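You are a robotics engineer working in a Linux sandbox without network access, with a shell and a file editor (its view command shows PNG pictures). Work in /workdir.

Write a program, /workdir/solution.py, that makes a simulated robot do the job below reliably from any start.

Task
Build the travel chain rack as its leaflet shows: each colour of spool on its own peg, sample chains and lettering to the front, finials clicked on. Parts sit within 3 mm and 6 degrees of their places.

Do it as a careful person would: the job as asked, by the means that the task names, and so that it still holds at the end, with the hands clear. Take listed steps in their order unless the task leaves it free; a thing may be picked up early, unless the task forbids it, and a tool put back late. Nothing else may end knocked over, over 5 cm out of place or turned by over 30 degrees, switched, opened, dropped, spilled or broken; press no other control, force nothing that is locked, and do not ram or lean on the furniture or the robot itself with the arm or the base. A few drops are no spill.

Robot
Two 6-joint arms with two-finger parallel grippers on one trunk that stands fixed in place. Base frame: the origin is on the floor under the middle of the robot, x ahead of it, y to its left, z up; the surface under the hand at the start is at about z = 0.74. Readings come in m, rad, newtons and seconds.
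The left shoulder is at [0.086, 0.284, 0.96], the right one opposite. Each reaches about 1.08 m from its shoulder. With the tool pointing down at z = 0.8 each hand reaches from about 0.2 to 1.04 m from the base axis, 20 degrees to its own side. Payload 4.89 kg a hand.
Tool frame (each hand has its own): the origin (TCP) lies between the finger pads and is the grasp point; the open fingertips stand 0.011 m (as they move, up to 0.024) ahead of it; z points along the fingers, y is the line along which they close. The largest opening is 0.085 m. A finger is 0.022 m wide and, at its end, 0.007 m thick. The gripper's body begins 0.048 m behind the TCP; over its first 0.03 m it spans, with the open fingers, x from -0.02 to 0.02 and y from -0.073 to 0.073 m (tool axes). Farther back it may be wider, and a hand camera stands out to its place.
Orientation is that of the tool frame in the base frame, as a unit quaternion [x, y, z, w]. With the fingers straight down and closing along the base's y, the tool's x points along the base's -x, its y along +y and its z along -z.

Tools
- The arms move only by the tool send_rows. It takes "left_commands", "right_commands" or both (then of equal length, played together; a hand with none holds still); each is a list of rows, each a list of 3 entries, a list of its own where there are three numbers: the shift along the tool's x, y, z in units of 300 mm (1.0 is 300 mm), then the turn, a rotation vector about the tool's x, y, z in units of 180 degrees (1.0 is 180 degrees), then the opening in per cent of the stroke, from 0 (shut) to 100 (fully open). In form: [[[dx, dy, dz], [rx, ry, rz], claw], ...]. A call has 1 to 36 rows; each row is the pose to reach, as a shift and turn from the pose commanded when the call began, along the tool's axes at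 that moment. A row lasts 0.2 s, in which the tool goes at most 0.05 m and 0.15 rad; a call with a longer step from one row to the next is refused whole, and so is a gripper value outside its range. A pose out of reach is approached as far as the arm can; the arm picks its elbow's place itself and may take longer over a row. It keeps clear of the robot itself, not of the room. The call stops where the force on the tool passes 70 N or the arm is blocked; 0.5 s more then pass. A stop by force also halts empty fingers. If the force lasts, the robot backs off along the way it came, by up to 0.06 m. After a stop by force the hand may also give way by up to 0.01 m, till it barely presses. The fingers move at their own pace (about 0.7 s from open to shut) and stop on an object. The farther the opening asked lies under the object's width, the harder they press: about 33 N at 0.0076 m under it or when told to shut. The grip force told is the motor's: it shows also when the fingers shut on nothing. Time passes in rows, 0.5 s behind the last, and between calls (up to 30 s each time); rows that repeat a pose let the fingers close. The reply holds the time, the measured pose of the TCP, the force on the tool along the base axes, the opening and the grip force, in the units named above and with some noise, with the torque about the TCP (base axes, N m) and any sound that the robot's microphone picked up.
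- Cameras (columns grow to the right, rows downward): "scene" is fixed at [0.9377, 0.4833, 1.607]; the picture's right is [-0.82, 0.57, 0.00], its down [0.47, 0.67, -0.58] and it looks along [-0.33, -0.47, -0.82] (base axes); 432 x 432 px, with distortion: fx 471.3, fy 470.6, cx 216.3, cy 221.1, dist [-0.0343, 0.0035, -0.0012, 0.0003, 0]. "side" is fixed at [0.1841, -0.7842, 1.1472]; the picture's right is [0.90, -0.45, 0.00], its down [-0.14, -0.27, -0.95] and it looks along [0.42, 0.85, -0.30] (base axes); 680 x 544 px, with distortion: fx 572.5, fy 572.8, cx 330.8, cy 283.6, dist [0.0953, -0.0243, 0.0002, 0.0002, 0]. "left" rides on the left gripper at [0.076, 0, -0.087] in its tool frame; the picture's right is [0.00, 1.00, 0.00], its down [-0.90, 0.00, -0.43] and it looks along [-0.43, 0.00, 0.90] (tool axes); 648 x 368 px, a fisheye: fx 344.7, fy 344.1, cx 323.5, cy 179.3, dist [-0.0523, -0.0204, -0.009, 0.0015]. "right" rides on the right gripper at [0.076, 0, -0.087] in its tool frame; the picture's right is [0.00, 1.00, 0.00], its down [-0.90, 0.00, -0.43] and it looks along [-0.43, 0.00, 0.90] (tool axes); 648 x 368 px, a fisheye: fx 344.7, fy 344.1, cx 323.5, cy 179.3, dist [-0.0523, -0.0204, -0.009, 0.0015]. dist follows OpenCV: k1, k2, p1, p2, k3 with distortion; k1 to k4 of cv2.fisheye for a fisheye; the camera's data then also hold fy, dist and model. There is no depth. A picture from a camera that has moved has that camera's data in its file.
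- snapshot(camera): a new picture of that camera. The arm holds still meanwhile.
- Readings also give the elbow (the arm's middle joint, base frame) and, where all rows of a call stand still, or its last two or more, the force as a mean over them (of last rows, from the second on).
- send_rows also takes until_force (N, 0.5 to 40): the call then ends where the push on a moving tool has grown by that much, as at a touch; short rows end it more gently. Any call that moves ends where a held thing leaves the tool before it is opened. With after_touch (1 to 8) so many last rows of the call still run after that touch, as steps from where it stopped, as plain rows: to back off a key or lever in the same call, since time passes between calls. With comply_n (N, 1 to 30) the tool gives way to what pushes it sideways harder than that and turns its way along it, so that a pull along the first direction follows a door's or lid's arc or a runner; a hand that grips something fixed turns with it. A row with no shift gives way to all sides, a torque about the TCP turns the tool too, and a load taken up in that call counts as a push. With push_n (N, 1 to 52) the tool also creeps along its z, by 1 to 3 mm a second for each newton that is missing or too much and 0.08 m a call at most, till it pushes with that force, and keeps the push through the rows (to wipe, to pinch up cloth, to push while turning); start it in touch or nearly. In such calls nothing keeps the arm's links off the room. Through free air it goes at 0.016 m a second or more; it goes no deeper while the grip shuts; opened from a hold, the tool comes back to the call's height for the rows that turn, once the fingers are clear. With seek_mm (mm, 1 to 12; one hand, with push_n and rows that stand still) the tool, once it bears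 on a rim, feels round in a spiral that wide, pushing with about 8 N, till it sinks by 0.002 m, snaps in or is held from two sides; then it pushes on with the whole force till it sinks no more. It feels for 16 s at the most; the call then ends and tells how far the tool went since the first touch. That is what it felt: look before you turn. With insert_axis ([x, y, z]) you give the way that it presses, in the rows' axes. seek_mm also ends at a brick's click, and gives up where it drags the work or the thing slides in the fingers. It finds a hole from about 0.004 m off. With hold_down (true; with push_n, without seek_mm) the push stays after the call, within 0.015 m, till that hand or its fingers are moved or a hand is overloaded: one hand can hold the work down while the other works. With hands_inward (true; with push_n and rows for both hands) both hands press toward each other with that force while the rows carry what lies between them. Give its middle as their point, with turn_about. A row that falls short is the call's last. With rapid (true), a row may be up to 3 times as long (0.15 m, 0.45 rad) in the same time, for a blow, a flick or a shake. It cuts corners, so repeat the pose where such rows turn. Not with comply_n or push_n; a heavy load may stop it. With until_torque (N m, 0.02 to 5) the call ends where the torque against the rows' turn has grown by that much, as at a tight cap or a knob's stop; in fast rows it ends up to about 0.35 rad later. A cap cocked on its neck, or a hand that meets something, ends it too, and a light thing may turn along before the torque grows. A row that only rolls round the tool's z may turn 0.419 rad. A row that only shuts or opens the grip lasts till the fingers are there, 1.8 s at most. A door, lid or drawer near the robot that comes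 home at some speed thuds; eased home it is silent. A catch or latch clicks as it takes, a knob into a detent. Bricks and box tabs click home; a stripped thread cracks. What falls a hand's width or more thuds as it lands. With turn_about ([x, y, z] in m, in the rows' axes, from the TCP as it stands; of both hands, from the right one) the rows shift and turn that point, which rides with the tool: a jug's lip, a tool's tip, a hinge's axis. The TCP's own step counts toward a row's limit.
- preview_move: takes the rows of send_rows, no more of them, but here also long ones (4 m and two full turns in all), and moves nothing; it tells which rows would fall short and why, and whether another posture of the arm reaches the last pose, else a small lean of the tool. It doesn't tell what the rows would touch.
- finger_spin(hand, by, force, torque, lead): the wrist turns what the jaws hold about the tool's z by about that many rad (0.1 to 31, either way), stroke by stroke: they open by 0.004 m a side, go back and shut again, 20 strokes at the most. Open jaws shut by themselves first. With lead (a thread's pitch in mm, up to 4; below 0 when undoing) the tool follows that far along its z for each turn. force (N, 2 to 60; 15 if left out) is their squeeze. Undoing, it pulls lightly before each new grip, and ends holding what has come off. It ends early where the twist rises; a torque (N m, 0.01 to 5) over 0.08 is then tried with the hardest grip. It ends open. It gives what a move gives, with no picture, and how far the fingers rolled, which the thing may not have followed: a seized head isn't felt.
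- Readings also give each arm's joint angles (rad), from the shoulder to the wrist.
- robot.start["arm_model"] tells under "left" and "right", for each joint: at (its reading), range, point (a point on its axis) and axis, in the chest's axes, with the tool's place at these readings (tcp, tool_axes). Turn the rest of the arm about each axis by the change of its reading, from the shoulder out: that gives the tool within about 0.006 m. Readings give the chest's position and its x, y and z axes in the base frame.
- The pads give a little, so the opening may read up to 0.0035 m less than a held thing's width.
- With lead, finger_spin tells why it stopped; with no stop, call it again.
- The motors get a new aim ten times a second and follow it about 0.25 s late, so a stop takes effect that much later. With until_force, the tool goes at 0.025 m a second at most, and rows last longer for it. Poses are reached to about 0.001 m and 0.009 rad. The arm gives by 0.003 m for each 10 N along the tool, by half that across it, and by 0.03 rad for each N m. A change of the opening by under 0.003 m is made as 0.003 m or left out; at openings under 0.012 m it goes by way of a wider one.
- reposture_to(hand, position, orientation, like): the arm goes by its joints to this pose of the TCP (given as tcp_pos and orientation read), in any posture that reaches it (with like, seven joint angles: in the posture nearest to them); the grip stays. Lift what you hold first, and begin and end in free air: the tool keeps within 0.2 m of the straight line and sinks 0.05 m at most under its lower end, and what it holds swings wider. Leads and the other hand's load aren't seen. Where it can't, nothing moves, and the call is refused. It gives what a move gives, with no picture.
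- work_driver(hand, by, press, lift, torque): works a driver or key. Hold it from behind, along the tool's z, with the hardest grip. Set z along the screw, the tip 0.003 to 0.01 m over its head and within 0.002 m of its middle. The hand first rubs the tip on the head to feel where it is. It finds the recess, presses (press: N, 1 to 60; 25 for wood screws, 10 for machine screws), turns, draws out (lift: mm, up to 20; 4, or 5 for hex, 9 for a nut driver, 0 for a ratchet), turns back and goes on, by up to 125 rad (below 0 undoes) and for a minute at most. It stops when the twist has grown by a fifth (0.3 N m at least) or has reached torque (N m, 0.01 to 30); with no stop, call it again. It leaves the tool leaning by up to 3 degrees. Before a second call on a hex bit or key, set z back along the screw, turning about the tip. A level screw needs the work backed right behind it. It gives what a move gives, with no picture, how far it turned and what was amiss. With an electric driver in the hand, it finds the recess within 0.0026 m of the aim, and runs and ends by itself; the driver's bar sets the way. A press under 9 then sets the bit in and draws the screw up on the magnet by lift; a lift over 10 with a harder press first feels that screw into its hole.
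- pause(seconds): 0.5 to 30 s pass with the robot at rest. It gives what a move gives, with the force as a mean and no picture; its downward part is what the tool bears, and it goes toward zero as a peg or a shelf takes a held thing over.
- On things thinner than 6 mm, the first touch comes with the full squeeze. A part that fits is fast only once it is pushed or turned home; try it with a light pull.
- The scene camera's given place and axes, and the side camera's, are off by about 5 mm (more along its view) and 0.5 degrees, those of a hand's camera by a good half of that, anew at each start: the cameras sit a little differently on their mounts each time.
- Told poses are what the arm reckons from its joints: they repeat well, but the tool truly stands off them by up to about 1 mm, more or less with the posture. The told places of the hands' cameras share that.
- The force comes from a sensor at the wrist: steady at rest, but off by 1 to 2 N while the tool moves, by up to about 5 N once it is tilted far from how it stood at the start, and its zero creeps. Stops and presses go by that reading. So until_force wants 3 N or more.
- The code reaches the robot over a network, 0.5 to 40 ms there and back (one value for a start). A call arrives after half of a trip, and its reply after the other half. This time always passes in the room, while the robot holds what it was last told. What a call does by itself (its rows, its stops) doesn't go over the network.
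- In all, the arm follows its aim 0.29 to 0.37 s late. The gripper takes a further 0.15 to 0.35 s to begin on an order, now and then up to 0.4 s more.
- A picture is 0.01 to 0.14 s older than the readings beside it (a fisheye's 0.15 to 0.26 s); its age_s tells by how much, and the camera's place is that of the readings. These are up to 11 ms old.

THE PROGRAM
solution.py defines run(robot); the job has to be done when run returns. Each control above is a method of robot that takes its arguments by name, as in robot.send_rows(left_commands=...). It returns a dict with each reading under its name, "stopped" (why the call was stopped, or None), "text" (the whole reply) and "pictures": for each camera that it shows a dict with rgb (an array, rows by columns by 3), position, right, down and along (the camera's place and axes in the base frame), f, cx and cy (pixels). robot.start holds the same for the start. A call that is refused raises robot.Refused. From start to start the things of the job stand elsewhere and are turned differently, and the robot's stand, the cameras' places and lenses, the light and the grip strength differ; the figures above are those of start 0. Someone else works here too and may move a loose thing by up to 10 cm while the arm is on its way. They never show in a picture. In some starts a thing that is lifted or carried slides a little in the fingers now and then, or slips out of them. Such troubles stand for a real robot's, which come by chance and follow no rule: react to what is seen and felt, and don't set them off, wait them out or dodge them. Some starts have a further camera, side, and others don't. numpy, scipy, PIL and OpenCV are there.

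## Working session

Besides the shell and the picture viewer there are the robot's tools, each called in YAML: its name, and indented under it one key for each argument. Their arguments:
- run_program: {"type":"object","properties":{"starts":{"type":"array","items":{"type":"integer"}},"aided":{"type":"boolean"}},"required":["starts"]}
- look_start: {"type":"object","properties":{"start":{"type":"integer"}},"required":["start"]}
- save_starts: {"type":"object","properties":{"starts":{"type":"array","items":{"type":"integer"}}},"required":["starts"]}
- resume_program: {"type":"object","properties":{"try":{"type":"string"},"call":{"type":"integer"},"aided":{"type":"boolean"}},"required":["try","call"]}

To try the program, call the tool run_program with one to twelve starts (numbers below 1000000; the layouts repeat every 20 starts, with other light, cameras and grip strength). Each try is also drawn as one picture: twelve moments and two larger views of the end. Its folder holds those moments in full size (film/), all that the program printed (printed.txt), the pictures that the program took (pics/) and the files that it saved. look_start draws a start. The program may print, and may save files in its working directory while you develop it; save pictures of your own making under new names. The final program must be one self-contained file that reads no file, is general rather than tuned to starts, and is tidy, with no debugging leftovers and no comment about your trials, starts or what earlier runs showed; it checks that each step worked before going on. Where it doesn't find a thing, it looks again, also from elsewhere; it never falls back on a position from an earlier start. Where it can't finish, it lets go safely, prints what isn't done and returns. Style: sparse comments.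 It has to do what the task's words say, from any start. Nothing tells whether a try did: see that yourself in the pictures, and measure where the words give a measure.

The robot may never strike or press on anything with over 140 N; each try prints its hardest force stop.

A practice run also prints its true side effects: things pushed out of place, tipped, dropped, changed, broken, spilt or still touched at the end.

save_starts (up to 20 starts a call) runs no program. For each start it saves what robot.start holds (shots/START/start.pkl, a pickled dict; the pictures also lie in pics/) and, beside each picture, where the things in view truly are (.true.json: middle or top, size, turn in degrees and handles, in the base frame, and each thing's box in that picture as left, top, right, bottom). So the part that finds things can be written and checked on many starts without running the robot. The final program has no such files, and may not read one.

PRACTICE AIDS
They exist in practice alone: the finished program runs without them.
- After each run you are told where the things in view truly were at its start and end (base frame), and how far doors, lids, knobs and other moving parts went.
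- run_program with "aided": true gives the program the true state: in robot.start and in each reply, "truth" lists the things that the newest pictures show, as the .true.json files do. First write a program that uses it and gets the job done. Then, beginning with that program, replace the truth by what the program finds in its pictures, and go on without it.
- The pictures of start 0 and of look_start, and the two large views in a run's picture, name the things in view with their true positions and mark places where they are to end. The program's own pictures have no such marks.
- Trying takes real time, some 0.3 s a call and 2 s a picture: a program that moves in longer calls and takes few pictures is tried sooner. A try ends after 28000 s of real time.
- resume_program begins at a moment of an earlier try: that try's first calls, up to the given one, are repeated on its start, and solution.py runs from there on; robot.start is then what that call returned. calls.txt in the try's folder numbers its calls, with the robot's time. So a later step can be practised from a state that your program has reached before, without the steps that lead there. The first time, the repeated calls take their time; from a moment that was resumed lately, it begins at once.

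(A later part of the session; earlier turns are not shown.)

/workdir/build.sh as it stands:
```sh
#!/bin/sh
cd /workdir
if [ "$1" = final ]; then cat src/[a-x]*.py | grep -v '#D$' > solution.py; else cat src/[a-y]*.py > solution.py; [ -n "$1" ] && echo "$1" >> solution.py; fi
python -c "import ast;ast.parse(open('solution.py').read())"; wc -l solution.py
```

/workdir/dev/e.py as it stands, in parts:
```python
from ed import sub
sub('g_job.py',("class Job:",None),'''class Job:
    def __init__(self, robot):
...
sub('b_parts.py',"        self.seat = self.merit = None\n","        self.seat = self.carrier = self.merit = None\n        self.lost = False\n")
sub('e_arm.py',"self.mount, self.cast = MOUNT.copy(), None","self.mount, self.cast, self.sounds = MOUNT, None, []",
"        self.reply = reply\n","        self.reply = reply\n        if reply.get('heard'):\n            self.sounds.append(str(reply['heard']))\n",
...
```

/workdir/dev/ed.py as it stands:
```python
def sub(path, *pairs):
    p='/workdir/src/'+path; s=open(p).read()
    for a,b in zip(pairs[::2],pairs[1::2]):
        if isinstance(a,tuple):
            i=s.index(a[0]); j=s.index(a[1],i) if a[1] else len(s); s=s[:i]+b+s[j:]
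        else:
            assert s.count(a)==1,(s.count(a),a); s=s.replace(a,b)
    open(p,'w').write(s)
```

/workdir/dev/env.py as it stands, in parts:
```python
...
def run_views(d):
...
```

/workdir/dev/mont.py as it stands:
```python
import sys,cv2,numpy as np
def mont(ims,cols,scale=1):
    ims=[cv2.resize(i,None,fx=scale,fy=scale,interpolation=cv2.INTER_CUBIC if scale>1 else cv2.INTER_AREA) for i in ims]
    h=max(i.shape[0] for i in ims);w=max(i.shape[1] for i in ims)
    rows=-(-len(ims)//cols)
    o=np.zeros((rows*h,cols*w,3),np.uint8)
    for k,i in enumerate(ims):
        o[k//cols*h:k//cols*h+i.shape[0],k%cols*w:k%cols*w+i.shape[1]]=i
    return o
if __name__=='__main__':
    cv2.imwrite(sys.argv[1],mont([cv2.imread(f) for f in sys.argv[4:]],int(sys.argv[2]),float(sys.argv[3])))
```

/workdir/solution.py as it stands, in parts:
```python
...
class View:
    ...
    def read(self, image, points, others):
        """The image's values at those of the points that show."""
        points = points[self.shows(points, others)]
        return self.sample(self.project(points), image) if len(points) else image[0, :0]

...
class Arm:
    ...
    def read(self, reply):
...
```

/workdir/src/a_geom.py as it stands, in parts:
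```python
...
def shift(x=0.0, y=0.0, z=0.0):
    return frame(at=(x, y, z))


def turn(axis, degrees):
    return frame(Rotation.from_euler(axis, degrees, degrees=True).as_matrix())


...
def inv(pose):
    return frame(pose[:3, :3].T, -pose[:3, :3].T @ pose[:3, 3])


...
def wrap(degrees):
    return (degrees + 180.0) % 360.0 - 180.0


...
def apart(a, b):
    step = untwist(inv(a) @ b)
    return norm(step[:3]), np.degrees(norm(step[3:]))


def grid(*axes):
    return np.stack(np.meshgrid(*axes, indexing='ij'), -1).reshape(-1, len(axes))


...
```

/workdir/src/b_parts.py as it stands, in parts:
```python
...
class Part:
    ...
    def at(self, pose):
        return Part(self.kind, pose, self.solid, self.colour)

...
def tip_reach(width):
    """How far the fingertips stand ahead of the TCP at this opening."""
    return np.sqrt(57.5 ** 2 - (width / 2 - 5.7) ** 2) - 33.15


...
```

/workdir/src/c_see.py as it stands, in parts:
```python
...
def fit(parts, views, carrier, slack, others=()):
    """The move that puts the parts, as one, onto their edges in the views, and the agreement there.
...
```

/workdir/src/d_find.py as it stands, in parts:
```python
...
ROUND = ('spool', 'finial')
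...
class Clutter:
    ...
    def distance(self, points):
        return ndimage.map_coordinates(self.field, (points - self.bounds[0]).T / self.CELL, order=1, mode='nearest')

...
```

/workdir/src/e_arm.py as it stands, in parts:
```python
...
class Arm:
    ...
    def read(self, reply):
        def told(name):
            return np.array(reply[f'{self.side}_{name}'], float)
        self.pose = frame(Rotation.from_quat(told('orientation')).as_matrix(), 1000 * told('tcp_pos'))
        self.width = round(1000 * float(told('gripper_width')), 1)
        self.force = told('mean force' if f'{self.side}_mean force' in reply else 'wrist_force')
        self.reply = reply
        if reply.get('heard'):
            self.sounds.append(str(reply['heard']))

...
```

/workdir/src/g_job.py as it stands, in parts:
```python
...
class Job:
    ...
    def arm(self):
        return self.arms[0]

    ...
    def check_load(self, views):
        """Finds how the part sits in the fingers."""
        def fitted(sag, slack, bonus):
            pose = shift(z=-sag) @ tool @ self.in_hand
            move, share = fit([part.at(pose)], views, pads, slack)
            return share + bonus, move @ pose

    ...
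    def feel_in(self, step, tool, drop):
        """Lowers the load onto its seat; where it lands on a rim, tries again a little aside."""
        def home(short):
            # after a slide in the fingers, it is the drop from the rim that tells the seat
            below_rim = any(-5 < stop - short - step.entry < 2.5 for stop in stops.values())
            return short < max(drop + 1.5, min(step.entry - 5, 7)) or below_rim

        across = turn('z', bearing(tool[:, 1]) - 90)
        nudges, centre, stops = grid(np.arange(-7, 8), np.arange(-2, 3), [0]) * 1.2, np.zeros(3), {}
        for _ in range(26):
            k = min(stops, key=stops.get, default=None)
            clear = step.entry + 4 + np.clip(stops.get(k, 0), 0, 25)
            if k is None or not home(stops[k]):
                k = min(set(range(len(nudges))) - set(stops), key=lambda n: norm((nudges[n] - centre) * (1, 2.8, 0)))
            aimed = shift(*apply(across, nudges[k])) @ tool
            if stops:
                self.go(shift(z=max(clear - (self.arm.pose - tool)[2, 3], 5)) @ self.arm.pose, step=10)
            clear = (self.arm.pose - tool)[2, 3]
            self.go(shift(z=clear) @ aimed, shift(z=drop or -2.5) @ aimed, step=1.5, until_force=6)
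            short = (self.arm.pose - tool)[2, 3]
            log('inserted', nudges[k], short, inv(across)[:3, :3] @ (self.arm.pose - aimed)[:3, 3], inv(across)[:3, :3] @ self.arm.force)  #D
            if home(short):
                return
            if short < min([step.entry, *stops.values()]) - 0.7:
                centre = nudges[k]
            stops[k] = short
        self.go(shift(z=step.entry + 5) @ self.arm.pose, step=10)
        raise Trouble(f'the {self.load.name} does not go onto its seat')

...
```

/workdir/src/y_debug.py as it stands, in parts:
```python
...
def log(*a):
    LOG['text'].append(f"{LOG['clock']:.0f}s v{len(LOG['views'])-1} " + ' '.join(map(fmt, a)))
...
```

```bash
cd /workdir; ./build.sh final; grep -nE '#D|\blog(_\w+)?\(|DBG|LOG|DEG\b|fmt\(|pickle|open\(' solution.py; python - <<'E'
import ast,re,collections
src=open('/workdir/solution.py').read();t=ast.parse(src)
words=collections.Counter(re.findall(r'\w+',src))
for n in ast.walk(t):
    names=[]
    if isinstance(n,(ast.FunctionDef,ast.ClassDef)): names=[n.name]
    elif isinstance(n,ast.Name) and isinstance(n.ctx,ast.Store): names=[n.id]
    elif isinstance(n,ast.Attribute) and isinstance(n.ctx,ast.Store): names=[n.attr]
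    elif isinstance(n,ast.alias): names=[(n.asname or n.name).split('.')[-1]]
    elif isinstance(n,ast.arg): names=[n.arg]
    for x in names:
        if words[x]<2: print('once',x,getattr(n,'lineno',0))
loads={n.attr for n in ast.walk(t) if isinstance(n,ast.Attribute) and isinstance(n.ctx,ast.Load)}
print({n.attr for n in ast.walk(t) if isinstance(n,ast.Attribute) and isinstance(n.ctx,ast.Store)}-loads)
for f in ast.walk(t):
    if isinstance(f,ast.FunctionDef):
        ld={n.id for n in ast.walk(f) if isinstance(n,ast.Name) and isinstance(n.ctx,ast.Load)}
        st={n.id for n in ast.walk(f) if isinstance(n,ast.Name) and isinstance(n.ctx,ast.Store)}|{a.arg for a in f.args.args}
        if st-ld-{'_','self'}: print(f.name,st-ld-{'_','self'})
print(max(map(len,src.split('\n'))), sum('#' in l for l in src.split('\n')))
E
python -m pyflakes solution.py 2>/dev/null; cat src/a_geom.py; grep -v '#D$' src/d_find.py
```

```text
1871 solution.py
359:        return np.log(self.soft + 8) @ self.SHADES
903:            stack = np.dstack([np.log(0.1 + cv2.GaussianBlur(mask, (0, 0), 2)) * view.clear, view.clear])
once wrap 64
{'force'}
137 33
"""Builds the travel chain rack. Lengths are in mm, poses are 4 x 4 matrices in the base frame."""
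import itertools
from collections import Counter, namedtuple
from contextlib import suppress
from functools import cached_property, lru_cache

import cv2
import numpy as np
from scipy import fft, ndimage
from scipy.optimize import linear_sum_assignment
from scipy.spatial import cKDTree
from scipy.spatial.transform import Rotation

TABLE = 740.0
UP = np.array([0.0, 0.0, 1.0])


class Trouble(Exception):
    pass


# ---------------------------------------------------------------- geometry

def frame(rotation=None, at=(0, 0, 0)):
    pose = np.eye(4)
    if rotation is not None:
        pose[:3, :3] = rotation
    pose[:3, 3] = at
    return pose


def shift(x=0.0, y=0.0, z=0.0):
    return frame(at=(x, y, z))


def turn(axis, degrees):
    return frame(Rotation.from_euler(axis, degrees, degrees=True).as_matrix())


def twist(step):
    return frame(cv2.Rodrigues(np.array(step[3:], float))[0], step[:3])


def untwist(pose):
    return np.r_[pose[:3, 3], Rotation.from_matrix(pose[:3, :3]).as_rotvec()]


def inv(pose):
    return frame(pose[:3, :3].T, -pose[:3, :3].T @ pose[:3, 3])


def apply(pose, points):
    return np.asarray(points, float) @ pose[:3, :3].T + pose[:3, 3]


def norm(v):
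    return np.linalg.norm(v, axis=-1)


def unit(v):
    return v / (norm(v)[..., None] + 1e-12)


def wrap(degrees):
    return (degrees + 180.0) % 360.0 - 180.0


def bearing(v):
    return np.degrees(np.arctan2(v[1], v[0]))


def tilt(pose):
    return np.degrees(np.arccos(np.clip(pose[2, 2], -1, 1)))


def apart(a, b):
    step = untwist(inv(a) @ b)
    return norm(step[:3]), np.degrees(norm(step[3:]))


def grid(*axes):
    return np.stack(np.meshgrid(*axes, indexing='ij'), -1).reshape(-1, len(axes))


def ring(count):
    angle = np.arange(count) * 2 * np.pi / count
    return np.stack([np.cos(angle), np.sin(angle), 0 * angle], -1)


class Solid:
    """Boxes (x0, x1, y0, y1, z0, z1), upright rods (x, y, radius, z0, z1, domed) and bores (x, y, radius, z).

    Blunt boxes have chamfers in place of edges."""

    def __init__(self, boxes=(), rods=(), bores=(), blunt=()):
        self.boxes = np.sort(np.array([*boxes, *blunt], float).reshape(-1, 3, 2), axis=2)
        self.sharp = self.boxes[:len(boxes)]
        self.rods, self.bores = list(rods), list(bores)
        hulls = [(x - r, x + r, y - r, y + r, z0, z1) for x, y, r, z0, z1, _ in rods]
        self.hulls = np.concatenate([self.boxes, np.reshape(hulls, (-1, 3, 2))])
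        self.low, self.high = self.hulls[..., 0].min(0), self.hulls[..., 1].max(0)
        self.middle, self.radius = (self.low + self.high) / 2, norm(self.high - self.low) / 2
        self.corners = grid(*zip(self.low, self.high))

    def distance(self, points):
        """Signed distance of the points from the solid."""
        best = np.full(points.shape[:-1], np.inf)
        for box in self.boxes:
            out = np.maximum(box[:, 0] - points, points - box[:, 1])
            best = np.minimum(best, norm(np.maximum(out, 0)) + np.minimum(out.max(-1), 0))
        for x, y, r, z0, z1, _ in self.rods:
            side = norm(points[..., :2] - (x, y)) - r
            end = np.maximum(z0 - points[..., 2], points[..., 2] - z1)
            outside = np.hypot(np.maximum(side, 0), np.maximum(end, 0))
            best = np.minimum(best, outside + np.minimum(np.maximum(side, end), 0))
        return best

    def hides(self, points, eye, grow=0.0):
        ray = eye - points
        ray = np.where(np.abs(ray) < 1e-9, 1e-9, ray)

        def crosses(low, high):
            a, b = (low - grow - points) / ray, (high + grow - points) / ray
            return np.maximum(np.minimum(a, b).max(1), 0) < np.minimum(np.maximum(a, b).min(1), 1)

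        hidden = np.zeros(len(points), bool)
        if not crosses(self.low, self.high).any():
            return hidden
        for box in self.boxes:
            hidden |= crosses(box[:, 0], box[:, 1])
        for x, y, r, z0, z1, domed in self.rods:
            off, flat = points[:, :2] - (x, y), (ray[:, :2] ** 2).sum(1)
            mid = -(off * ray[:, :2]).sum(1) / flat
            half = np.sqrt(np.maximum(mid ** 2 - ((off ** 2).sum(1) - (r + grow) ** 2) / flat, 0))
            top = z1 + grow if grow > 0 else z1 - r * domed
            a, b = (z0 - grow - points[:, 2]) / ray[:, 2], (top - points[:, 2]) / ray[:, 2]
            enter = np.maximum(np.maximum(mid - half, np.minimum(a, b)), 0)
            hidden |= enter < np.minimum(np.minimum(mid + half, np.maximum(a, b)), 1)
        return hidden

    @cached_property
    def skin(self):
        """Points all over the surface."""
        points = [grid(*[np.linspace(a, b, int((b - a) / 5) + 2) for a, b in box]) for box in self.boxes]
        for x, y, r, z0, z1, _ in self.rods:
            points += [ring(int(r) + 4) * r + (x, y, z) for z in np.linspace(z0, z1, int((z1 - z0) / 5) + 2)]
            points += [ring(5) * r / 2 + (x, y, z) for z in (z0, z1)]
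        points = np.concatenate(points)
        return points[self.distance(points) > -0.01]

    @cached_property
    def core(self):
        """A few points well inside."""
        points = grid(*[np.linspace(a + 2, b - 2, 9) for a, b in zip(self.low, self.high)])
        points = points[self.distance(points) < -1.9]
        return points[::len(points) // 70 + 1]

    def face_width(self, points, along, inward):
        steps = np.arange(0.25, 60, 0.5)
        walk = points[:, None] + steps[:, None] * along
        on = (self.distance(walk + 0.1 * inward) <= 0) & (self.distance(walk - 0.1 * inward) > 0)
        return np.cumprod(on, 1).sum(1)[:, None] * 0.5 * along

    @cached_property
    def edges(self):
        """Rows of point, tangent, way out and the spans of the two faces that meet there."""
        rows, axes = [], np.eye(3)
        for box, k, i, j in itertools.product(self.sharp, range(3), (0, 1), (0, 1)):
            a, b = (k + 1) % 3, (k + 2) % 3
            count = int((box[k, 1] - box[k, 0]) ** 0.6) + 1
            points = np.zeros((count, 3))
            points[:, k] = np.linspace(*box[k], 2 * count + 3)[2:-1:2]
            points[:, a], points[:, b] = box[a, i], box[b, j]
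            u, v = axes[a] * (1 - 2 * i), axes[b] * (1 - 2 * j)
            around = points[:, None] + 0.1 * np.array([u - v, v - u, -u - v])
            points = points[(self.distance(around) > 0).all(1)]
            if len(points):
                rows.append((points, axes[k], -u - v, self.face_width(points, u, v), self.face_width(points, v, u)))
        for x, y, r, z0, z1, domed in self.rods:
            out = ring(int(2 * r) + 6)
            for z, sign in ((z0, -1), (z1, 1))[:2 - domed]:
                if self.distance(np.array([x + r - 0.1, y, z + 0.1 * sign])) > 0:
                    rows.append((out * r + (x, y, z), np.cross(UP, out), out + sign * UP, -out * r, sign * (z0 - z1) * UP))
        for x, y, r, z in self.bores:
            out = ring(14)
            sign = np.sign(z - self.middle[2])
            rows.append((out * r + (x, y, z), np.cross(UP, out), sign * UP, -out * 2 * r, -out * 2 * r))
        return np.concatenate([np.stack(np.broadcast_arrays(*row), 1) for row in rows])

    def outline(self, eye):
        """The edges and contours that show from the eye, as rows like those of edges."""
        rows = []
        for x, y, r, z0, z1, domed in self.rods:
            top = np.array([x, y, z1 - r * domed])
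            flat = (eye - top) * (1, 1, 0)
            if norm(flat) > 2 * r and top[2] - z0 > 6:
                near = r / norm(flat)
                heights = np.linspace(z0 - top[2] + 2, -1, 6)[:, None] * UP
                for sign in (-1, 1):
                    out = unit(flat) * near + sign * np.sqrt(1 - near ** 2) * np.cross(UP, unit(flat))
                    rows.append((top + heights + r * out, UP, out, -out * 2 * r, -out * 2 * r))
            if domed:
                sight, near = unit(eye - top), r / norm(eye - top)
                side = unit(np.cross(sight, UP + 1e-6))
                out = ring(int(2 * r) + 8) @ np.array([side, np.cross(sight, side), sight])
                out = out * np.sqrt(1 - near ** 2) + sight * near
                out = out[out[:, 2] > 0]
                rows.append((top + r * out, unit(np.cross(sight, out)), out, -out * 2 * r, -out * 2 * r))
        rows = np.concatenate([self.edges] + [np.stack(np.broadcast_arrays(*row), 1) for row in rows])
        return rows[~self.hides(rows[:, 0] + 0.02 * rows[:, 2], eye)]


def plate(half_x, half_y, z0, z1, x0, x1, gaps):
    """Boxes of a plate with slots from x0 to x1 at both its ends; gaps are their spans in y."""
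    boxes = [(-x0, x0, -half_y, half_y, z0, z1)]
    for s in (-1, 1):
        boxes.append((s * x1, s * half_x, -half_y, half_y, z0, z1))
        boxes += [(s * x0, s * x1, a, b, z0, z1) for a, b in np.r_[-half_y, np.ravel(gaps), half_y].reshape(-1, 2)]
    return boxes


# ---------------------------------------------------------------- finding things
# Hues are log red, log blue and log brightness against the table's.

WOOD = (0.22, -0.18, 0.0), (0.12, 0.12, 0.5)
LOOKS = {
    'base': ((0.29, -0.29, 0.0), (0.12, 0.1, 0.5)), 'shelf': WOOD, 'rail': WOOD,
    'cheek': ((0.18, -0.11, -0.05), (0.09, 0.09, 0.5)),
    'bar': ((0.5, 0.26, -0.8), (0.18, 0.13, 0.5)),
    'sign': ((0.25, 0.03, 0.0), (0.12, 0.08, 0.5)),
    'finial': ((0.35, -0.75, -0.7), (0.2, 0.35, 0.6)),
    'stand': ((0.35, -0.22, -0.7), (0.14, 0.12, 0.35)),
    'easel': ((0.1, 0.04, 0.1), (0.06, 0.07, 0.4)),
    'table': ((0.01, -0.005, -0.2), (0.035, 0.035, 0.3)),
    'mat': ((0.17, -0.12, -0.15), (0.035, 0.03, 0.3)),
}
PAINTS = {
    'green': (-0.51, -0.34, -0.35), 'white': (0.06, 0.06, 0.34), 'red': (0.9, 0.02, -0.34),
    'black': (0.07, 0.08, -0.65), 'purple': (0.41, 0.64, -0.15), 'blue': (-0.22, 0.52, -0.23),
    'yellow': (0.13, -0.7, 0.02), 'pink': (0.3, 0.2, 0.21),
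}
LOOKS.update({paint: (hue, (0.06 + 0.25 * norm(hue[:2]),) * 2 + (0.4,)) for paint, hue in PAINTS.items()})
ROUND = ('spool', 'finial')
PALE = ('base', 'cheek', 'shelf', 'rail', 'sign', 'white', 'easel', 'leaflet')
# kind, count and the merit from which a find is sure
STOCK = (('base', 1, 0.5), ('stand', 1, 0.5), ('easel', 1, 0.4), ('bar', 2, 0.5), ('shelf', 2, 0.5), ('rail', 1, 0.5),
         ('spool', 8, 0.55), ('finial', 2, 0.7))
FALLS = {
    'spool': [('y', 90)], 'finial': [('y', 90), ('y', 180)], 'cheek': [('y', 90), ('y', -90)],
    'bar': [('x', 90), ('x', 180)], 'shelf': [('x', 90), ('x', 120)], 'rail': [('x', 90), ('x', 180)], 'sign': [('x', 90)],
}


def likeness(hues, kind):
    if kind not in LOOKS:
        return np.ones(hues.shape[:-1], np.float32)
    middle, spread = np.float32(LOOKS[kind])
    return 1 / (1 + ((((hues - middle) / spread) ** 2).sum(-1) / 3) ** 3)


def coloured(view, kind):
    """Where the view shows the kind's colour; pale things may be burnt out to white."""
    if kind not in view.masks:
        burnt = np.float32(view.soft[..., :2].sum(-1) > 480) * (kind in PALE)
        view.masks = {kind: np.maximum(likeness(view.hue, kind) * (1 - likeness(view.hue, 'table')), 0.8 * burnt)}
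    return view.masks[kind]


def burnt_away(hues, burnt, wanted):
    """What the hues lack of the wanted one, as far as the channels that are burnt out can account for it."""
    levels = (hues - np.float32(wanted))[..., (0, 2, 1)] * np.float32([1, 0, 1])
    return (burnt * (levels.max(-1, keepdims=True) - levels)) @ View.SHADES


def edges_of(hue, like, faint):
    """Edges beside a colour, as complex numbers with twice their direction."""
    slope = sum(part * cv2.Sobel(hue, -1, *order) for part, order in ((1 / 8, (0, 1)), (1j / 8, (1, 0))))
    doubled = (slope ** 2).sum(-1)
    return cv2.dilate(like, np.ones((5, 5))) * doubled / (np.abs(doubled) + faint ** 2)


class Chart:
    """A grid over a piece of the table, onto which views are laid."""
    CELL = 2.0

    def __init__(self, low=(230, -680), high=(1230, 680)):
        self.low = np.array(low, float)
        self.shape = tuple(4 * cv2.getOptimalDFTSize(int(n)) for n in (high - self.low) / self.CELL / 4)

    def lay(self, view, height, image):
        """The image as it would lie at this height, and how well the view sees each cell."""
        coarse = grid(*[np.arange(1.5, n, 4) for n in self.shape]) * self.CELL + self.low
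        points = np.c_[coarse, np.full(len(coarse), height)].reshape(self.shape[0] // 4, -1, 3)
        sight = view.eye - points
        fine = np.dstack([view.project(points), 1e5 * np.maximum(sight[..., 2], 0) / norm(sight) ** 3])
        u, v, weight = cv2.split(cv2.resize(np.float32(fine), self.shape[::-1]))
        return cv2.remap(image, u, v, cv2.INTER_LINEAR), weight * cv2.remap(view.clear, u, v, cv2.INTER_NEAREST)

    def edges(self, views, height, kind):
        total, seen = np.zeros(self.shape, np.complex64), np.full(self.shape, 0.1, np.float32)
        for view in views:
            hue, weight = self.lay(view, height, view.hue)
            total += weight * edges_of(hue, likeness(hue, kind), 0.05)
            seen += weight
        return total / seen

    def spots(self, views, kind, rest, count):
        """The likeliest poses of a part that lies on the table as rest tells."""
        solid = SOLIDS[kind]
        rows = solid.outline(apply(inv(rest), (1, 2, 9000)))
        points, tangents = apply(rest, rows[:, 0]), rows[:, 1] @ rest[:3, :3].T
        flat = (np.abs(tangents[:, 2]) < 0.8) & (rows[:, 2] @ rest[2, :3] > -0.05)
        points, tangents = points[flat], tangents[flat]
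        spectrum = fft.fft2(self.edges(views, TABLE + np.median(points[:, 2]), kind))
        size = norm(points[:, :2]).max()
        yaws = [0] if kind in ROUND and abs(rest[2, 2]) > 0.9 else np.linspace(0, 360, 2 * int(size / 2 + 6), False)
        best, best_yaw = np.full(self.shape, -1.0), np.zeros(self.shape)
        for yaw in yaws:
            cells = np.rint(apply(turn('z', yaw), points)[:, :2] / self.CELL).astype(int) % self.shape
            stamp = np.zeros(self.shape, np.complex64)
            np.add.at(stamp, tuple(cells.T), -(apply(turn('z', yaw), tangents) @ (1, 1j, 0)) ** 2 / len(cells))
            score = fft.ifft2(spectrum * fft.fft2(stamp).conj()).real
            best_yaw[score > best], best = yaw, np.maximum(best, score)
        peaks = np.argwhere((best == ndimage.maximum_filter(best, 7)) & (best > 0.1))
        peaks = peaks[np.argsort(-best[tuple(peaks.T)])[:count]]
        return [shift(*(self.low + cell * self.CELL), TABLE) @ turn('z', best_yaw[tuple(cell)]) @ rest for cell in peaks]


class Clutter:
    """Things that are not of the kit, as the space where no view sees through to the ground."""
    CELL = 6.0

    def __init__(self, views, parts):
        self.bounds = np.array([(300, -640, TABLE + 3), (1060, 720, TABLE + 240)])
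        axes = [np.arange(a, b, self.CELL) for a, b in self.bounds.T]
        points = grid(*axes)
        votes = np.zeros(len(points))
        for view in views:
            ground = np.float32(self.may_show(view, 'table') | self.may_show(view, 'mat'))
            ground = cv2.morphologyEx(cv2.medianBlur(ground, 5), cv2.MORPH_OPEN, np.ones((7, 7)))
            verdict = view.clear * view.beside(parts) * (1 - 100 * ground)
            for left in np.array_split(np.flatnonzero(votes >= 0), 8):
                votes[left] += ndimage.map_coordinates(verdict, view.project(points[left])[:, ::-1].T, order=0)
        votes = votes.reshape([*map(len, axes)])
        # things need a foot, and what lies before the table's edge is the floor
        feet = ndimage.binary_opening((votes[..., :2] >= 3).any(2), np.ones((2, 2)))
        table = np.cumsum(votes[..., 0] < 0, axis=0) > 3
        filled = (votes >= 3) & ndimage.binary_dilation(feet & table, iterations=3)[..., None]
        sure = (axes[2] < TABLE + 12) | ndimage.binary_erosion(votes >= 5)
        filled = ndimage.binary_propagation(sure & filled, np.ones((3, 3, 3)), filled)
        filled[..., 0] = feet
        filled = np.maximum.accumulate(filled[..., ::-1], axis=2)[..., ::-1]
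        self.field = self.CELL * (ndimage.distance_transform_edt(~filled) - ndimage.distance_transform_edt(filled) - 0.5)

    @staticmethod
    def may_show(view, kind):
        burnt = view.soft > view.BURNT
        return (likeness(view.hue + burnt_away(view.hue, burnt, LOOKS[kind][0]), kind) > 0.5) & ~burnt.all(-1)

    def distance(self, points):
        return ndimage.map_coordinates(self.field, (points - self.bounds[0]).T / self.CELL, order=1, mode='nearest')

    def discount(self, part):
        """What a find is worth there: other things may well look like the part."""
        return 1 - 0.25 * (self.distance(apply(part.pose, part.solid.core)) < 15).mean()


def settle(parts, views, slack, others):
    """Fits things that stand on a level support, in place; gives the agreement."""
    first = parts[0]
    carrier = shift(*first.middle) @ turn('z', bearing(first.pose[:, 0 if abs(first.pose[2, 0]) < 0.7 else 1]))
    spin = 0 if first.kind in ROUND and abs(first.pose[2, 2]) > 0.9 else np.degrees(slack / first.solid.radius)
    move, share = fit(parts, views, carrier, (slack, slack, 0, 0, 0, min(spin, 12)), others)
    for part in parts:
        part.pose = move @ part.pose
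    return share


def overlaps(part, others, share=0.04):
    core = apply(part.pose, part.solid.core)
    return any((other.distance(core) < 0).mean() > share for other in others)


def paint_misfits(part, views, others):
    """How unlike each paint the upper sides of a spool's flanges look."""
    points = np.concatenate([ring(12) * r + (0, 0, z) for r, z in ((8.5, 0), (8.5, 43), (13.5, 2.2), (13.5, 40.8))])
    normals = np.r_[[-UP] * 12, [UP] * 12, ring(12), ring(12)] @ part.pose[:3, :3].T
    points, normals = apply(part.pose, points[normals[:, 2] > 0.6]), normals[normals[:, 2] > 0.6]
    facing = [(view, points[normals @ unit(view.eye - part.middle) > 0.35]) for view in views]
    hues = np.concatenate([view.hues(spots, others) for view, spots in facing])
    if not len(hues):
        return np.full(len(PAINTS), 0.3)
    burnt = np.concatenate([view.read(view.soft, spots, others) > view.BURNT for view, spots in facing])
    paints = list(PAINTS.values())
    errors = hues[:, None] + 0.8 * burnt_away(hues[:, None], burnt[:, None], paints) - paints
    errors[burnt.all(1), :, 2] = errors[burnt.all(1), :, 2].clip(0)
    misfits = norm(errors * (1, 1, 0.4))
    return 0.7 * np.percentile(misfits, 65, axis=0) + 0.3 * misfits.mean(0)


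def resembles(part, views, others):
    """From 0 to 1: whether the part has its colour and, if small, stands on plain ground."""
    others = without(others, part)
    if part.kind == 'spool':
        misfits = paint_misfits(part, views, others)
        misfit = misfits[list(PAINTS).index(part.colour)] if part.colour else misfits.min()
        share = np.clip(2 - (2 * misfit - misfits.min()) / 0.35, 0, 1)
    else:
        core = apply(part.pose, part.solid.core)
        likes = np.concatenate([view.read(coloured(view, part.kind), core, others) for view in views])
        share = min(1, 2 * likes.mean()) if len(likes) else 0.0
    if part.kind in ROUND:
        ground = ring(16) * (part.solid.radius + 3) + (*part.middle[:2], TABLE)
        around = np.concatenate([view.hues(ground, [part, *others]) for view in views])
        if len(around):
            share *= min(1, 1.4 * (norm((around - np.median(around, 0)) * (1, 1, 0.7)) < 0.3).mean())
    return share


def merit_of(part, share, views, others):
    seen = len({t.view for t in traces([part], views, 1, others)})
    return share * resembles(part, views, others) * min(1, (seen + 2) / (min(len(views), 3) + 2))


def rests(kind):
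    """The poses in which a part can lie on the table, upright first."""
    solid = SOLIDS[kind]
    turns = [turn(axis, angle) for axis, angle in FALLS.get(kind, ())]
    return [np.eye(4)] + [shift(*-apply(t, solid.middle)[:2], -apply(t, solid.skin)[:, 2].min()) @ t for t in turns]


def find(sample, count, views, known, chart, lying=(np.eye(4),), riders=()):
    """Up to count parts like the sample, best first, each in a list with what rides on it."""
    found = []
    for rest in lying:
        for pose in chart.spots(views, sample.kind, rest, 2 * count + 8):
            for flip in (0, 180) if riders else (0,):
                about = shift(*sample.solid.middle)
                part = sample.at(pose @ about @ turn('z', flip) @ inv(about))
                group = [part] + [Part(rider, part.pose @ seat) for rider, seat in riders]
                if not overlaps(part, known) and resembles(part, views, known + group) > 0.3:
                    share = settle(group, views, 20 if part.kind == 'easel' else 5, known)
                    found.append((merit_of(part, share, views, known + group[1:]), group))
    kept = []
    for share, group in sorted(found, key=lambda f: -f[0]):
        if share > 0.4 and len(kept) < count and not overlaps(group[0], sum(kept, [])):
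            group[0].merit = share
            kept.append(group)
    return kept


def front_evidence(part, views, others):
    """Above zero where the part's front is where its pose has it, below zero where it is opposite."""
    others, votes = without(others, part), 0.0
    for view in views:
        def seen(*axes):
            points = apply(part.pose, grid(*axes))
            hues = view.hues(points, others)
            return hues if len(hues) > 0.45 * len(points) else None

        eye = apply(inv(part.pose), view.eye) - part.solid.middle
        side, square = np.sign(eye[1]), abs(eye[1]) / norm(eye)
        weight = (square > 0.25) * square * (350 / norm(eye)) ** 2
        if part.kind == 'base':
            wood, slot = (seen((-90, 90), s * np.arange(18, 31, 3), [21]) for s in (-1, 1))
            if wood is not None and slot is not None:
                votes += np.median(wood[:, 2]) - np.median(slot[:, 2])
        elif part.kind == 'bar':
            gaps, chains = (seen(np.arange(x, 71, 20), [side * 8], np.arange(18, 43, 3)) for x in (-60, -70))
            if gaps is not None and chains is not None:
                votes -= side * weight * np.clip((gaps[:, :2].mean() - chains[:, :2].mean()) / 0.025 - 1, -1, 1)
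        elif part.kind == 'sign':
            face = seen(np.arange(-36, 37, 1.5), [side * 2.5], np.arange(16, 41, 3))
            if face is not None:
                votes -= side * weight * np.clip(np.ptp(np.percentile(face[:, 2], (5, 95))) / 0.1 - 2.4, -1, 1)
    return votes


def face(part, views, others):
    """Turns a part's pose round if its front is seen on the other side."""
    if not part.front_known:
        evidence = front_evidence(part, views, others)
        part.front_known = abs(evidence) > 0.2
        if evidence < 0:
            part.pose = part.pose @ turn('z', 180)


def take_stock(arms, views):
    """Calibrates the cameras and finds the whole kit."""
    own = [(arm, [view for view in views if view.arm is arm]) for arm in arms]
    for arm, seen in own:
        calibrate_roughly(arm, seen)
    parts = []
    for kind, count, _ in STOCK:
        chart = Chart()
        if kind == 'easel' and parts:
            chart = Chart(parts[0].middle[:2] - 420, parts[0].middle[:2] + 420)
        if kind in ROUND:
            for arm, seen in own:
                calibrate(arm, seen, parts)
        for first, *riders in find(Part(kind), count, views, parts, chart, riders=RIDERS.get(kind, ())):
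            parts += [first, *riders]
            for rider in riders:
                rider.carrier = first
    spools = [part for part in parts if part.kind == 'spool']
    misfits = np.reshape([paint_misfits(spool, views, without(parts, spool)) for spool in spools], (-1, len(PAINTS)))
    for k, paint in zip(*linear_sum_assignment(misfits)):
        spools[k].colour = list(PAINTS)[paint]
    for part in parts:
        if part.kind not in ('easel', 'leaflet'):
            settle([part], views, 2, parts)
            face(part, views, parts)
    return parts
```

```bash
cd /workdir; cp -r src bak/src_1200; cd dev; export OMP_NUM_THREADS=1; cat > swing1.py <<'E'
from env import *
import re
rng=np.random.default_rng(int(sys.argv[1]))
def check(part,ih,views,wide):
    def fitted(sag, slack, bonus, swung=0):
        pose = shift(z=-sag) @ pads @ turn('y', swung) @ inv(pads) @ tool @ ih
        move, share = fit([part.at(pose)], views, pads, slack)
        return share + bonus, move @ pose
    tool=views[0].tool
    pads = tool @ shift(z=tip_reach(views[0].width) - 8)
    doubt, swing = (0.2, 2) if part.kind == 'cheek' and len(views) == 1 else (0.08, 6)
    fits = [fitted(0, (2, 0.3, 0.3, 0.3, 0, 0.5), doubt), fitted(0, (8, 0.3, 8, 0.3, swing, 0.5), 0)]
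    if fits[0][0] < 0.6 + doubt or part.kind == 'cheek':
        fits += [fitted(sag, (3, 0.3, 4, 0.3, swing / 2, 0.5), -0.02) for sag in (10, 16, 22, 28)]
    a=max(fits,key=lambda f:f[0])
    if fits[0][0] < 0.6 + doubt:
        fits += [fitted(sag, (12, 0.3, 4, 0.3, 2, 0.5), -0.08, s) for sag in (0,8,16) for s in (-16,-12,-8,-4,4,8,12,16)]
    return a,max(fits,key=lambda f:f[0])
for d in sys.argv[2:]:
    V=run_views(d);L=open(f'/workdir/runs/{d}/log.txt').read().split('\n');seen=False
    for l in L:
        if '== plan' in l: kind=l.split('== plan')[1].split(' to ')[0].split()[-1];seen=False
        m=re.search(r'v(\d+) in hand ([\d.]+)',l)
        if m and kind not in ROUND and not seen and float(m[2])>.7:
            seen=True;v=V[int(m[1])]
            if not v.parts: continue
            p=min((q for q in v.parts if q.kind==kind),key=lambda q:q.distance(v.tool[:3,3]))
            sw=rng.uniform(7,15)*rng.choice([-1,1]);sag=rng.uniform(0,12);piv=v.tool@shift(z=rng.uniform(0,15))
            assumed=piv@turn('y',-sw)@inv(piv)@shift(z=sag)@p.pose
            t=time.time();a,b=check(p,inv(v.tool)@assumed,[v],1)
            e=lambda f:'%.2f %4.1f %4.1f'%(f[0],*apart(f[1],p.pose))
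            print(d[9:],kind.ljust(6),'%5.1f %4.1f'%(sw,sag),'| old',e(a),'| new',e(b),'%.1fs'%(time.time()-t))
E
python swing1.py 1 027_start151 027_start153 026_start141 > /tmp/s1.txt & python swing1.py 2 027_start155 027_start158 026_start246 > /tmp/s2.txt; wait; cat /tmp/s1.txt /tmp/s2.txt | sort -k2,2
```

```text
141 bar     -8.2 10.7 | old 0.94  4.1  1.9 | new 0.94  4.1  1.9 0.0s
141 bar    -11.7  0.3 | old 0.79  5.1  3.9 | new 0.79  1.3  0.0 0.3s
151 bar     -8.6  3.1 | old 0.71  2.6  1.6 | new 0.78  2.8  3.0 0.4s
151 bar     -9.4  1.6 | old 0.92  3.9  1.8 | new 0.92  3.9  1.8 0.1s
153 bar     11.7 10.1 | old 0.64 14.9 11.7 | new 0.91  2.0  0.4 0.2s
153 bar    -11.1  9.0 | old 0.81  6.6  2.8 | new 0.81  6.6  2.8 0.0s
155 bar     10.1  2.2 | old 0.91  6.4  4.6 | new 0.91  6.4  4.6 0.3s
155 bar    -10.4 11.6 | old 0.77 14.8 10.4 | new 0.77 14.8 10.4 0.1s
158 bar    -11.2  2.6 | old 0.59  6.7  4.1 | new 0.83  1.8  1.0 0.3s
158 bar    -13.6  8.3 | old 0.77 10.5  7.1 | new 0.87  1.1  2.0 0.3s
246 bar     11.9  6.1 | old 0.21 38.3 12.8 | new 0.48  2.2  0.5 0.3s
246 bar    -11.0  9.0 | old 0.95  8.4  5.9 | new 0.95  8.4  5.9 0.0s
141 cheek    9.2  0.1 | old 0.78  9.2  8.0 | new 0.78  9.2  8.0 0.7s
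141 cheek   13.8 10.5 | old 0.73 19.1 13.3 | new 0.87  7.1  1.8 0.6s
151 cheek    9.5  5.1 | old 0.87 12.7  8.9 | new 0.87 12.7  8.9 0.8s
151 cheek   11.1  1.7 | old 0.81 13.2 10.1 | new 0.82  3.2  2.6 1.0s
153 cheek   -8.3  6.2 | old 0.81 12.2  7.2 | new 0.84  6.1  0.3 0.5s
153 cheek   12.0  9.3 | old 0.87 14.4 12.0 | new 0.87 14.4 12.0 0.1s
155 cheek   -9.1  9.8 | old 0.65 10.0  8.1 | new 0.79  0.5  0.5 1.1s
155 cheek  -11.8  8.7 | old 0.68 15.5 11.8 | new 0.84  5.7  0.7 0.9s
158 cheek   -7.9  2.4 | old 0.80 10.9  7.9 | new 0.80 10.9  7.9 0.7s
158 cheek  -12.4 10.2 | old 0.74 14.3 12.3 | new 0.78 10.0  4.9 0.6s
246 cheek    8.4  2.2 | old 0.73  8.7  8.4 | new 0.73  8.8  7.4 0.6s
246 cheek  -11.7  4.9 | old 0.78 11.1  9.4 | new 0.80  6.6  0.5 0.6s
141 rail    14.4 10.6 | old 0.71 15.8 14.4 | new 0.71 15.8 14.4 0.0s
151 rail    -9.2 11.8 | old 0.92  0.8  0.5 | new 0.92  0.8  0.5 0.7s
153 rail   -13.6  9.4 | old 0.56  3.3  5.7 | new 0.83  0.4  0.6 0.6s
155 rail    11.1  9.3 | old 0.90  0.9  0.3 | new 0.90  0.9  0.3 0.6s
158 rail     7.3  5.5 | old 0.87  0.8  0.4 | new 0.87  0.8  0.4 0.4s
246 rail    -8.8  6.7 | old 0.95  0.3  0.3 | new 0.95  0.3  0.3 0.5s
141 shelf   12.1  9.7 | old 0.61 15.6  9.8 | new 0.86  0.2  0.2 0.8s
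141 shelf  -12.8  3.4 | old 0.51  2.9 12.8 | new 0.85  0.6  0.4 1.2s
151 shelf   10.3  0.3 | old 0.93  1.6  0.8 | new 0.93  1.6  0.8 1.4s
151 shelf   11.3  4.0 | old 0.88  2.1  1.0 | new 0.88  2.1  1.0 1.2s
153 shelf   -7.5  7.7 | old 0.93  0.2  0.4 | new 0.93  0.2  0.4 0.9s
153 shelf  -14.3  6.3 | old 0.44  6.5  9.3 | new 0.81  0.8  0.8 1.0s
155 shelf    7.4  7.9 | old 0.95  1.3  1.1 | new 0.95  1.3  1.1 0.3s
155 shelf   -8.2  5.2 | old 0.90  1.0  0.4 | new 0.90  1.0  0.4 1.3s
158 shelf   10.3  7.1 | old 0.86  1.0  0.6 | new 0.86  1.0  0.6 0.8s
158 shelf   10.5 10.7 | old 0.90  0.7  0.5 | new 0.90  0.7  0.5 0.8s
246 shelf   -7.9 10.0 | old 0.81  0.4  0.3 | new 0.81  0.4  0.3 1.0s
246 shelf  -10.6  5.9 | old 0.90  0.2  0.4 | new 0.90  0.2  0.4 1.0s
141 sign     9.0  9.2 | old 0.91  2.2  7.0 | new 0.91  2.2  7.0 0.0s
151 sign   -12.8  6.5 | old 0.80  9.8 13.1 | new 0.80  9.8 13.1 0.0s
153 sign    13.4  2.3 | old 0.78 12.5 12.2 | new 0.78 12.5 12.2 0.0s
155 sign    14.4  5.7 | old 0.68  6.0 12.1 | new 0.83  0.4  1.0 0.4s
158 sign    13.7  4.6 | old 0.70  9.4 13.7 | new 0.70  9.4 13.7 0.0s
246 sign     9.4 11.1 | old 0.78 13.1  9.4 | new 0.78 13.1  9.4 0.0s
```

```bash
cd /workdir/dev; export OMP_NUM_THREADS=1; sed -e 's/sw=rng.uniform(7,15)/sw=rng.uniform(0,2)/' -e 's/sag=rng.uniform(0,12)/sag=rng.uniform(0,24 if kind in ("cheek","bar","sign") else 6)/' -e 's/float(m\[2\])>.7/float(m[2])>.5/' swing1.py > swing2.py; python swing2.py 1 027_start151 027_start153 026_start141 026_start142 026_start276 027_start156 > /tmp/s1.txt & python swing2.py 2 027_start155 027_start158 026_start246 026_start287 026_start239 027_start159 > /tmp/s2.txt; wait; cat /tmp/s1.txt /tmp/s2.txt | wc -l; cat /tmp/s1.txt /tmp/s2.txt | sort -k2,2 | awk '$8>3 || $13>3'
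```

```text
97
142 bar      0.7  4.7 | old 0.97  5.2  0.7 | new 0.97  5.2  0.7 0.0s
142 bar      1.7 15.2 | old 0.91  3.1  1.4 | new 0.91  3.1  1.4 0.4s
151 bar     -0.6  3.2 | old 0.80  3.3  0.6 | new 0.80  3.3  0.6 0.1s
155 bar     -0.8 23.2 | old 0.70 23.2  0.9 | new 0.70 23.2  0.9 0.1s
159 bar     -1.3 16.6 | old 0.91  3.3  0.5 | new 0.91  3.3  0.5 0.2s
287 bar      0.3 10.6 | old 0.92 10.6  0.4 | new 0.92 10.6  0.4 0.0s
142 cheek   -0.8  7.6 | old 0.92  7.9  0.8 | new 0.92  7.9  0.8 0.1s
142 cheek   -1.7 19.8 | old 0.81  1.9  1.3 | new 0.86 12.7  6.5 0.6s
153 cheek    1.2 18.6 | old 0.84  5.3  1.3 | new 0.84 10.4  5.9 0.7s
153 cheek   -0.3 12.4 | old 0.90  6.3  0.7 | new 0.90  6.3  0.7 0.6s
155 cheek   -1.2 17.5 | old 0.86  4.3  0.8 | new 0.87  9.5  4.9 0.9s
156 cheek    1.5  3.6 | old 0.91  3.5  1.5 | new 0.91  3.5  1.5 0.2s
158 cheek   -0.2  4.8 | old 1.05  4.9  0.2 | new 1.05  4.9  0.2 0.1s
158 cheek   -1.4 20.4 | old 0.84  4.4  1.2 | new 0.84 11.3  6.5 0.6s
159 cheek   -0.4  6.2 | old 0.93  6.3  0.4 | new 0.93  6.3  0.4 0.1s
246 cheek    0.3  4.3 | old 1.01  4.2  0.4 | new 1.01  4.2  0.4 0.1s
246 cheek   -1.2  9.8 | old 0.96 10.2  1.2 | new 0.96 10.2  1.2 0.1s
276 cheek    0.8 10.1 | old 0.88  4.9  2.4 | new 0.88  4.9  2.4 0.6s
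151 sign    -1.4 13.0 | old 0.70 13.0  1.5 | new 0.70 13.0  1.5 0.0s
155 sign     1.8 11.3 | old 0.76 11.4  1.8 | new 0.76 11.4  1.8 0.0s
156 sign    -0.4 18.2 | old 0.74 18.2  0.4 | new 0.74 18.2  0.4 0.0s
239 sign     0.4 13.2 | old 0.74  0.5  0.1 | new 0.81  9.5  8.7 0.3s
276 sign    -0.2  5.1 | old 0.92  5.2  0.2 | new 0.92  5.2  0.2 0.0s
```

```bash
cd /workdir/dev; python - <<'E'
from ed import sub
sub('g_job.py', """        def fitted(sag, slack, bonus):
            pose = shift(z=-sag) @ tool @ self.in_hand
""", """        def fitted(sag, slack, bonus, swung=0):
            pose = shift(z=-sag) @ pads @ turn('y', swung) @ inv(pads) @ tool @ self.in_hand
""", """for sag in (10, 16, 22, 28)]
""", """for sag in (10, 16, 22, 28)]
        if fits[0][0] < 0.6 + doubt and part.kind in ('shelf', 'bar', 'rail'):
            fits += [fitted(sag, (12, 0.3, 4, 0.3, 2, 0.5), -0.08, swung)
                     for sag, swung in grid((0, 8, 16), range(-16, 17, 4)) if swung]
""", """, inv(across)[:3, :3] @ self.arm.force)  #D""", """, inv(across)[:3, :3] @ self.arm.force)  #D""")
sub('a_geom.py', """def wrap(degrees):
    return (degrees + 180.0) % 360.0 - 180.0


""", "")
sub('e_arm.py', """else 'wrist_force')
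""", """else 'wrist_force')  #D
""")
E
cd ..; ./build.sh final; grep -v '#D$' src/d_hunt.py; grep -n 'force\b' solution.py | grep -v until_force
```

```text
1869 solution.py
class Hunt:
    """Looks for a part that may lie any way, on or against other things."""
    CELL, BLURS = 4.0, (7, 5, 3.5, 2.5, 1.5)

    def __init__(self, part, views, known, clutter):
        views = sorted(views, key=lambda view: norm(view.eye - part.middle))[:6]
        self.part, self.views, self.known, self.clutter = part, views, known, clutter
        self.random = np.random.default_rng(0)
        self.body = part.solid.core
        if part.colour:
            self.body = np.concatenate([ring(12) * 11.5 + (0, 0, z) for z in (2, 41)])
        self.masks = [self.mask(view) for view in views]
        self.maps = [self.borders(view, mask) for view, mask in zip(views, self.masks)]

    def mask(self, view):
        """Where the view shows the part's colour and no known thing accounts for it."""
        mask = coloured(view, self.part.colour or self.part.kind).copy()
        for kind in {other.kind for other in self.known}:
            covered = 1 - view.beside([other for other in self.known if other.kind == kind])
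            mask *= 1 - 0.55 * covered * coloured(view, kind)
        return mask

    def borders(self, view, mask):
        """At each blur: the slope of the mask, and the picture's edges beside it."""
        edges = edges_of(view.hue, mask, 0.04)
        stack = np.dstack([*np.gradient(mask)[::-1], edges.real, edges.imag]) * view.clear[..., None]
        return [cv2.GaussianBlur(stack, (0, 0), blur) for blur in self.BLURS]

    def mass(self, points):
        """How far the views agree that the part fills these points."""
        total, seen = 0, 1e-6
        for view, mask in zip(self.views, self.masks):
            stack = np.dstack([np.log(0.1 + cv2.GaussianBlur(mask, (0, 0), 2)) * view.clear, view.clear])
            values = view.sample(view.project(points), stack).reshape(-1, 2)
            total, seen = total + values[:, 0], seen + np.abs(values[:, 1])
        mass, points = np.exp(np.minimum(total / seen, 0)) * np.clip(seen - 1.2, 0, 1), points.reshape(-1, 3)
        for other in self.known:
            near = ((points > other.bounds[0]) & (points < other.bounds[1])).all(1)
            mass[near] *= 1 - 0.7 * (other.distance(points[near]) < 0)
        mass *= np.clip(self.clutter.distance(points) / 60 + 0.4, 0.2, 1)
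        return mass * (points[:, 2] > TABLE)

    def seeds(self, count):
        """Poses, in several places, that put as much of the part as may be where its colour shows."""
        solid = self.part.solid
        low = np.r_[self.part.middle[:2] - 240, TABLE - self.CELL / 2]
        axes = [np.arange(a, a + span - 1, self.CELL) for a, span in zip(low, (480, 480, 240))]
        points = grid(*axes)
        mass = self.mass(points.reshape(len(axes[0]), -1, 3)).reshape([*map(len, axes)])
        odds = (mass ** 6 / (ndimage.uniform_filter(mass ** 4, 15) + 1e-4)).ravel()
        body, spans = self.body - solid.middle, np.ptp(solid.core, axis=0) + 4
        turns = Rotation.random(2500, self.random).as_matrix()
        middles = self.random.choice(points, len(turns), p=odds / odds.sum())
        middles -= np.einsum('nij,nj->ni', turns, self.random.choice(body, len(turns)))
        scores = np.zeros(len(turns))
        for size in np.geomspace(16, 2, 70):
            step = self.random.normal(size=(len(turns), 6)) * size * self.strides()
            tried = turns @ Rotation.from_rotvec(step[:, 3:]).as_matrix(), middles + step[:, :3]
            cells = (body @ tried[0].transpose(0, 2, 1) + tried[1][:, None] - low) / self.CELL
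            sights = unit([view.eye for view in self.views] - tried[1][:, None]) @ tried[0]
            score = ndimage.map_coordinates(mass, cells.T, order=0).mean(0) * (np.abs(sights) / spans).mean((1, 2)) ** 0.4
            better = score > scores
            turns[better], middles[better], scores[better] = tried[0][better], tried[1][better], score[better]
        seeds = []
        for k in np.argsort(-scores):
            seed = self.part.at(frame(turns[k], middles[k]) @ shift(*-solid.middle))
            near = [other for other in seeds if norm(other.middle - seed.middle) < solid.radius / 2 + 20]
            if len(seeds) < count and len(near) < 2 + solid.radius / 25:
                if all(other.distance(apply(seed.pose, self.body)).max() > 3 for other in near):
                    seeds.append(seed)
        return [seed.pose for seed in seeds]

    def strides(self):
        """Steps along and about the part's axes that move it about equally."""
        spans = (self.part.solid.high - self.part.solid.low) ** 2
        return 0.5 * np.r_[1, 1, 1, 3 / np.sqrt(spans.sum() - spans)]

    def refined(self, pose):
        """The pose drawn onto the borders of the part's colour, from coarse to fine."""
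        solid = self.part.solid
        for level, blur in enumerate(self.BLURS):
            sights = []
            for view, maps in zip(self.views, self.maps):
                rows = solid.outline(apply(inv(pose), view.eye))
                rows = rows[::len(rows) // 90 + 1]
                rows = rows[view.shows(apply(pose, rows[:, 0]), self.known)]
                if len(rows) and blur < solid.radius / 6:
                    along, out = view.project(apply(pose, rows[:, 0] + [rows[:, 1], rows[:, 2]])) - view.project(apply(pose, rows[:, 0]))
                    across = unit(along)[:, ::-1] * (1, -1)
                    doubled = (across @ (1j, 1)) ** 2
                    weights = np.c_[-2 * across * np.sign((across * out).sum(1))[:, None], doubled.real, doubled.imag]
                    sights.append((view, maps[level], rows[:, 0] - solid.middle, weights))
            centred, mean, spread = pose @ shift(*solid.middle), np.zeros(6), 1.5 * blur * self.strides()
            for _ in range(3 if sights else 0):
                steps = mean + spread * self.random.normal(size=(100, 6))
                turns = centred[:3, :3] @ Rotation.from_rotvec(steps[:, 3:]).as_matrix()
                score = np.zeros(len(steps))
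                for view, image, points, weights in sights:
                    pixels = view.project(points @ turns.transpose(0, 2, 1) + apply(centred, steps[:, :3])[:, None])
                    score += (view.sample(pixels, image) * weights).sum((1, 2))
                best = steps[np.argsort(-score)[:10]]
                mean, spread = best.mean(0), (best.std(0) + 0.3 * spread) / 1.2
            pose = centred @ twist(mean) @ shift(*-solid.middle)
        return pose

    def fitted(self, pose, level=False):
        part = self.part.at(pose)
        slack = np.r_[1, 1, 1, np.degrees(2 * self.strides()[3:]) * (np.abs(pose[2, :3]) if level else 1)]
        move, share = fit([part], self.views, pose @ shift(*part.solid.middle), slack, self.known)
        part.pose = move @ pose
        skin = apply(part.pose, part.solid.skin)
        possible = skin[:, 2].min() > TABLE - 10 and not overlaps(part, self.known, 0.25)
        part.merit = possible * self.clutter.discount(part) * merit_of(part, share, self.views, self.known)
        if min(skin[:, 2].min() - TABLE, clearance(skin, self.known, 9)) > 3 + part.solid.radius / 25:
            part.merit *= 0.75
        # turned over, a part hides edges that would tell against it
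        part.merit += 0.03 * part.pose[2, 2] + (0.02 if level else -0.07)
        return part

    def find(self):
        def best():
            return max(found, key=lambda part: part.merit).pose

        found = [self.fitted(pose) for pose in (self.part.pose, self.part.origin)]
        found += [self.fitted(self.refined(seed)) for seed in [self.part.origin, *self.seeds(24)]]
        centre = shift(*(self.body.min(0) + self.body.max(0)) / 2)
        for axis in 'xyz':
            found.append(self.fitted(self.refined(best())))
            found.append(self.fitted(best() @ centre @ turn(axis, 180) @ inv(centre)))
        if self.part.kind in ROUND:
            lying = shift(*(best() @ centre)[:3, 3]) @ turn('z', bearing(best()[:, 2])) @ turn('y', 90)
            found.append(self.fitted(lying @ inv(centre), level=True))
        return sorted(found, key=lambda part: -part.merit)
```

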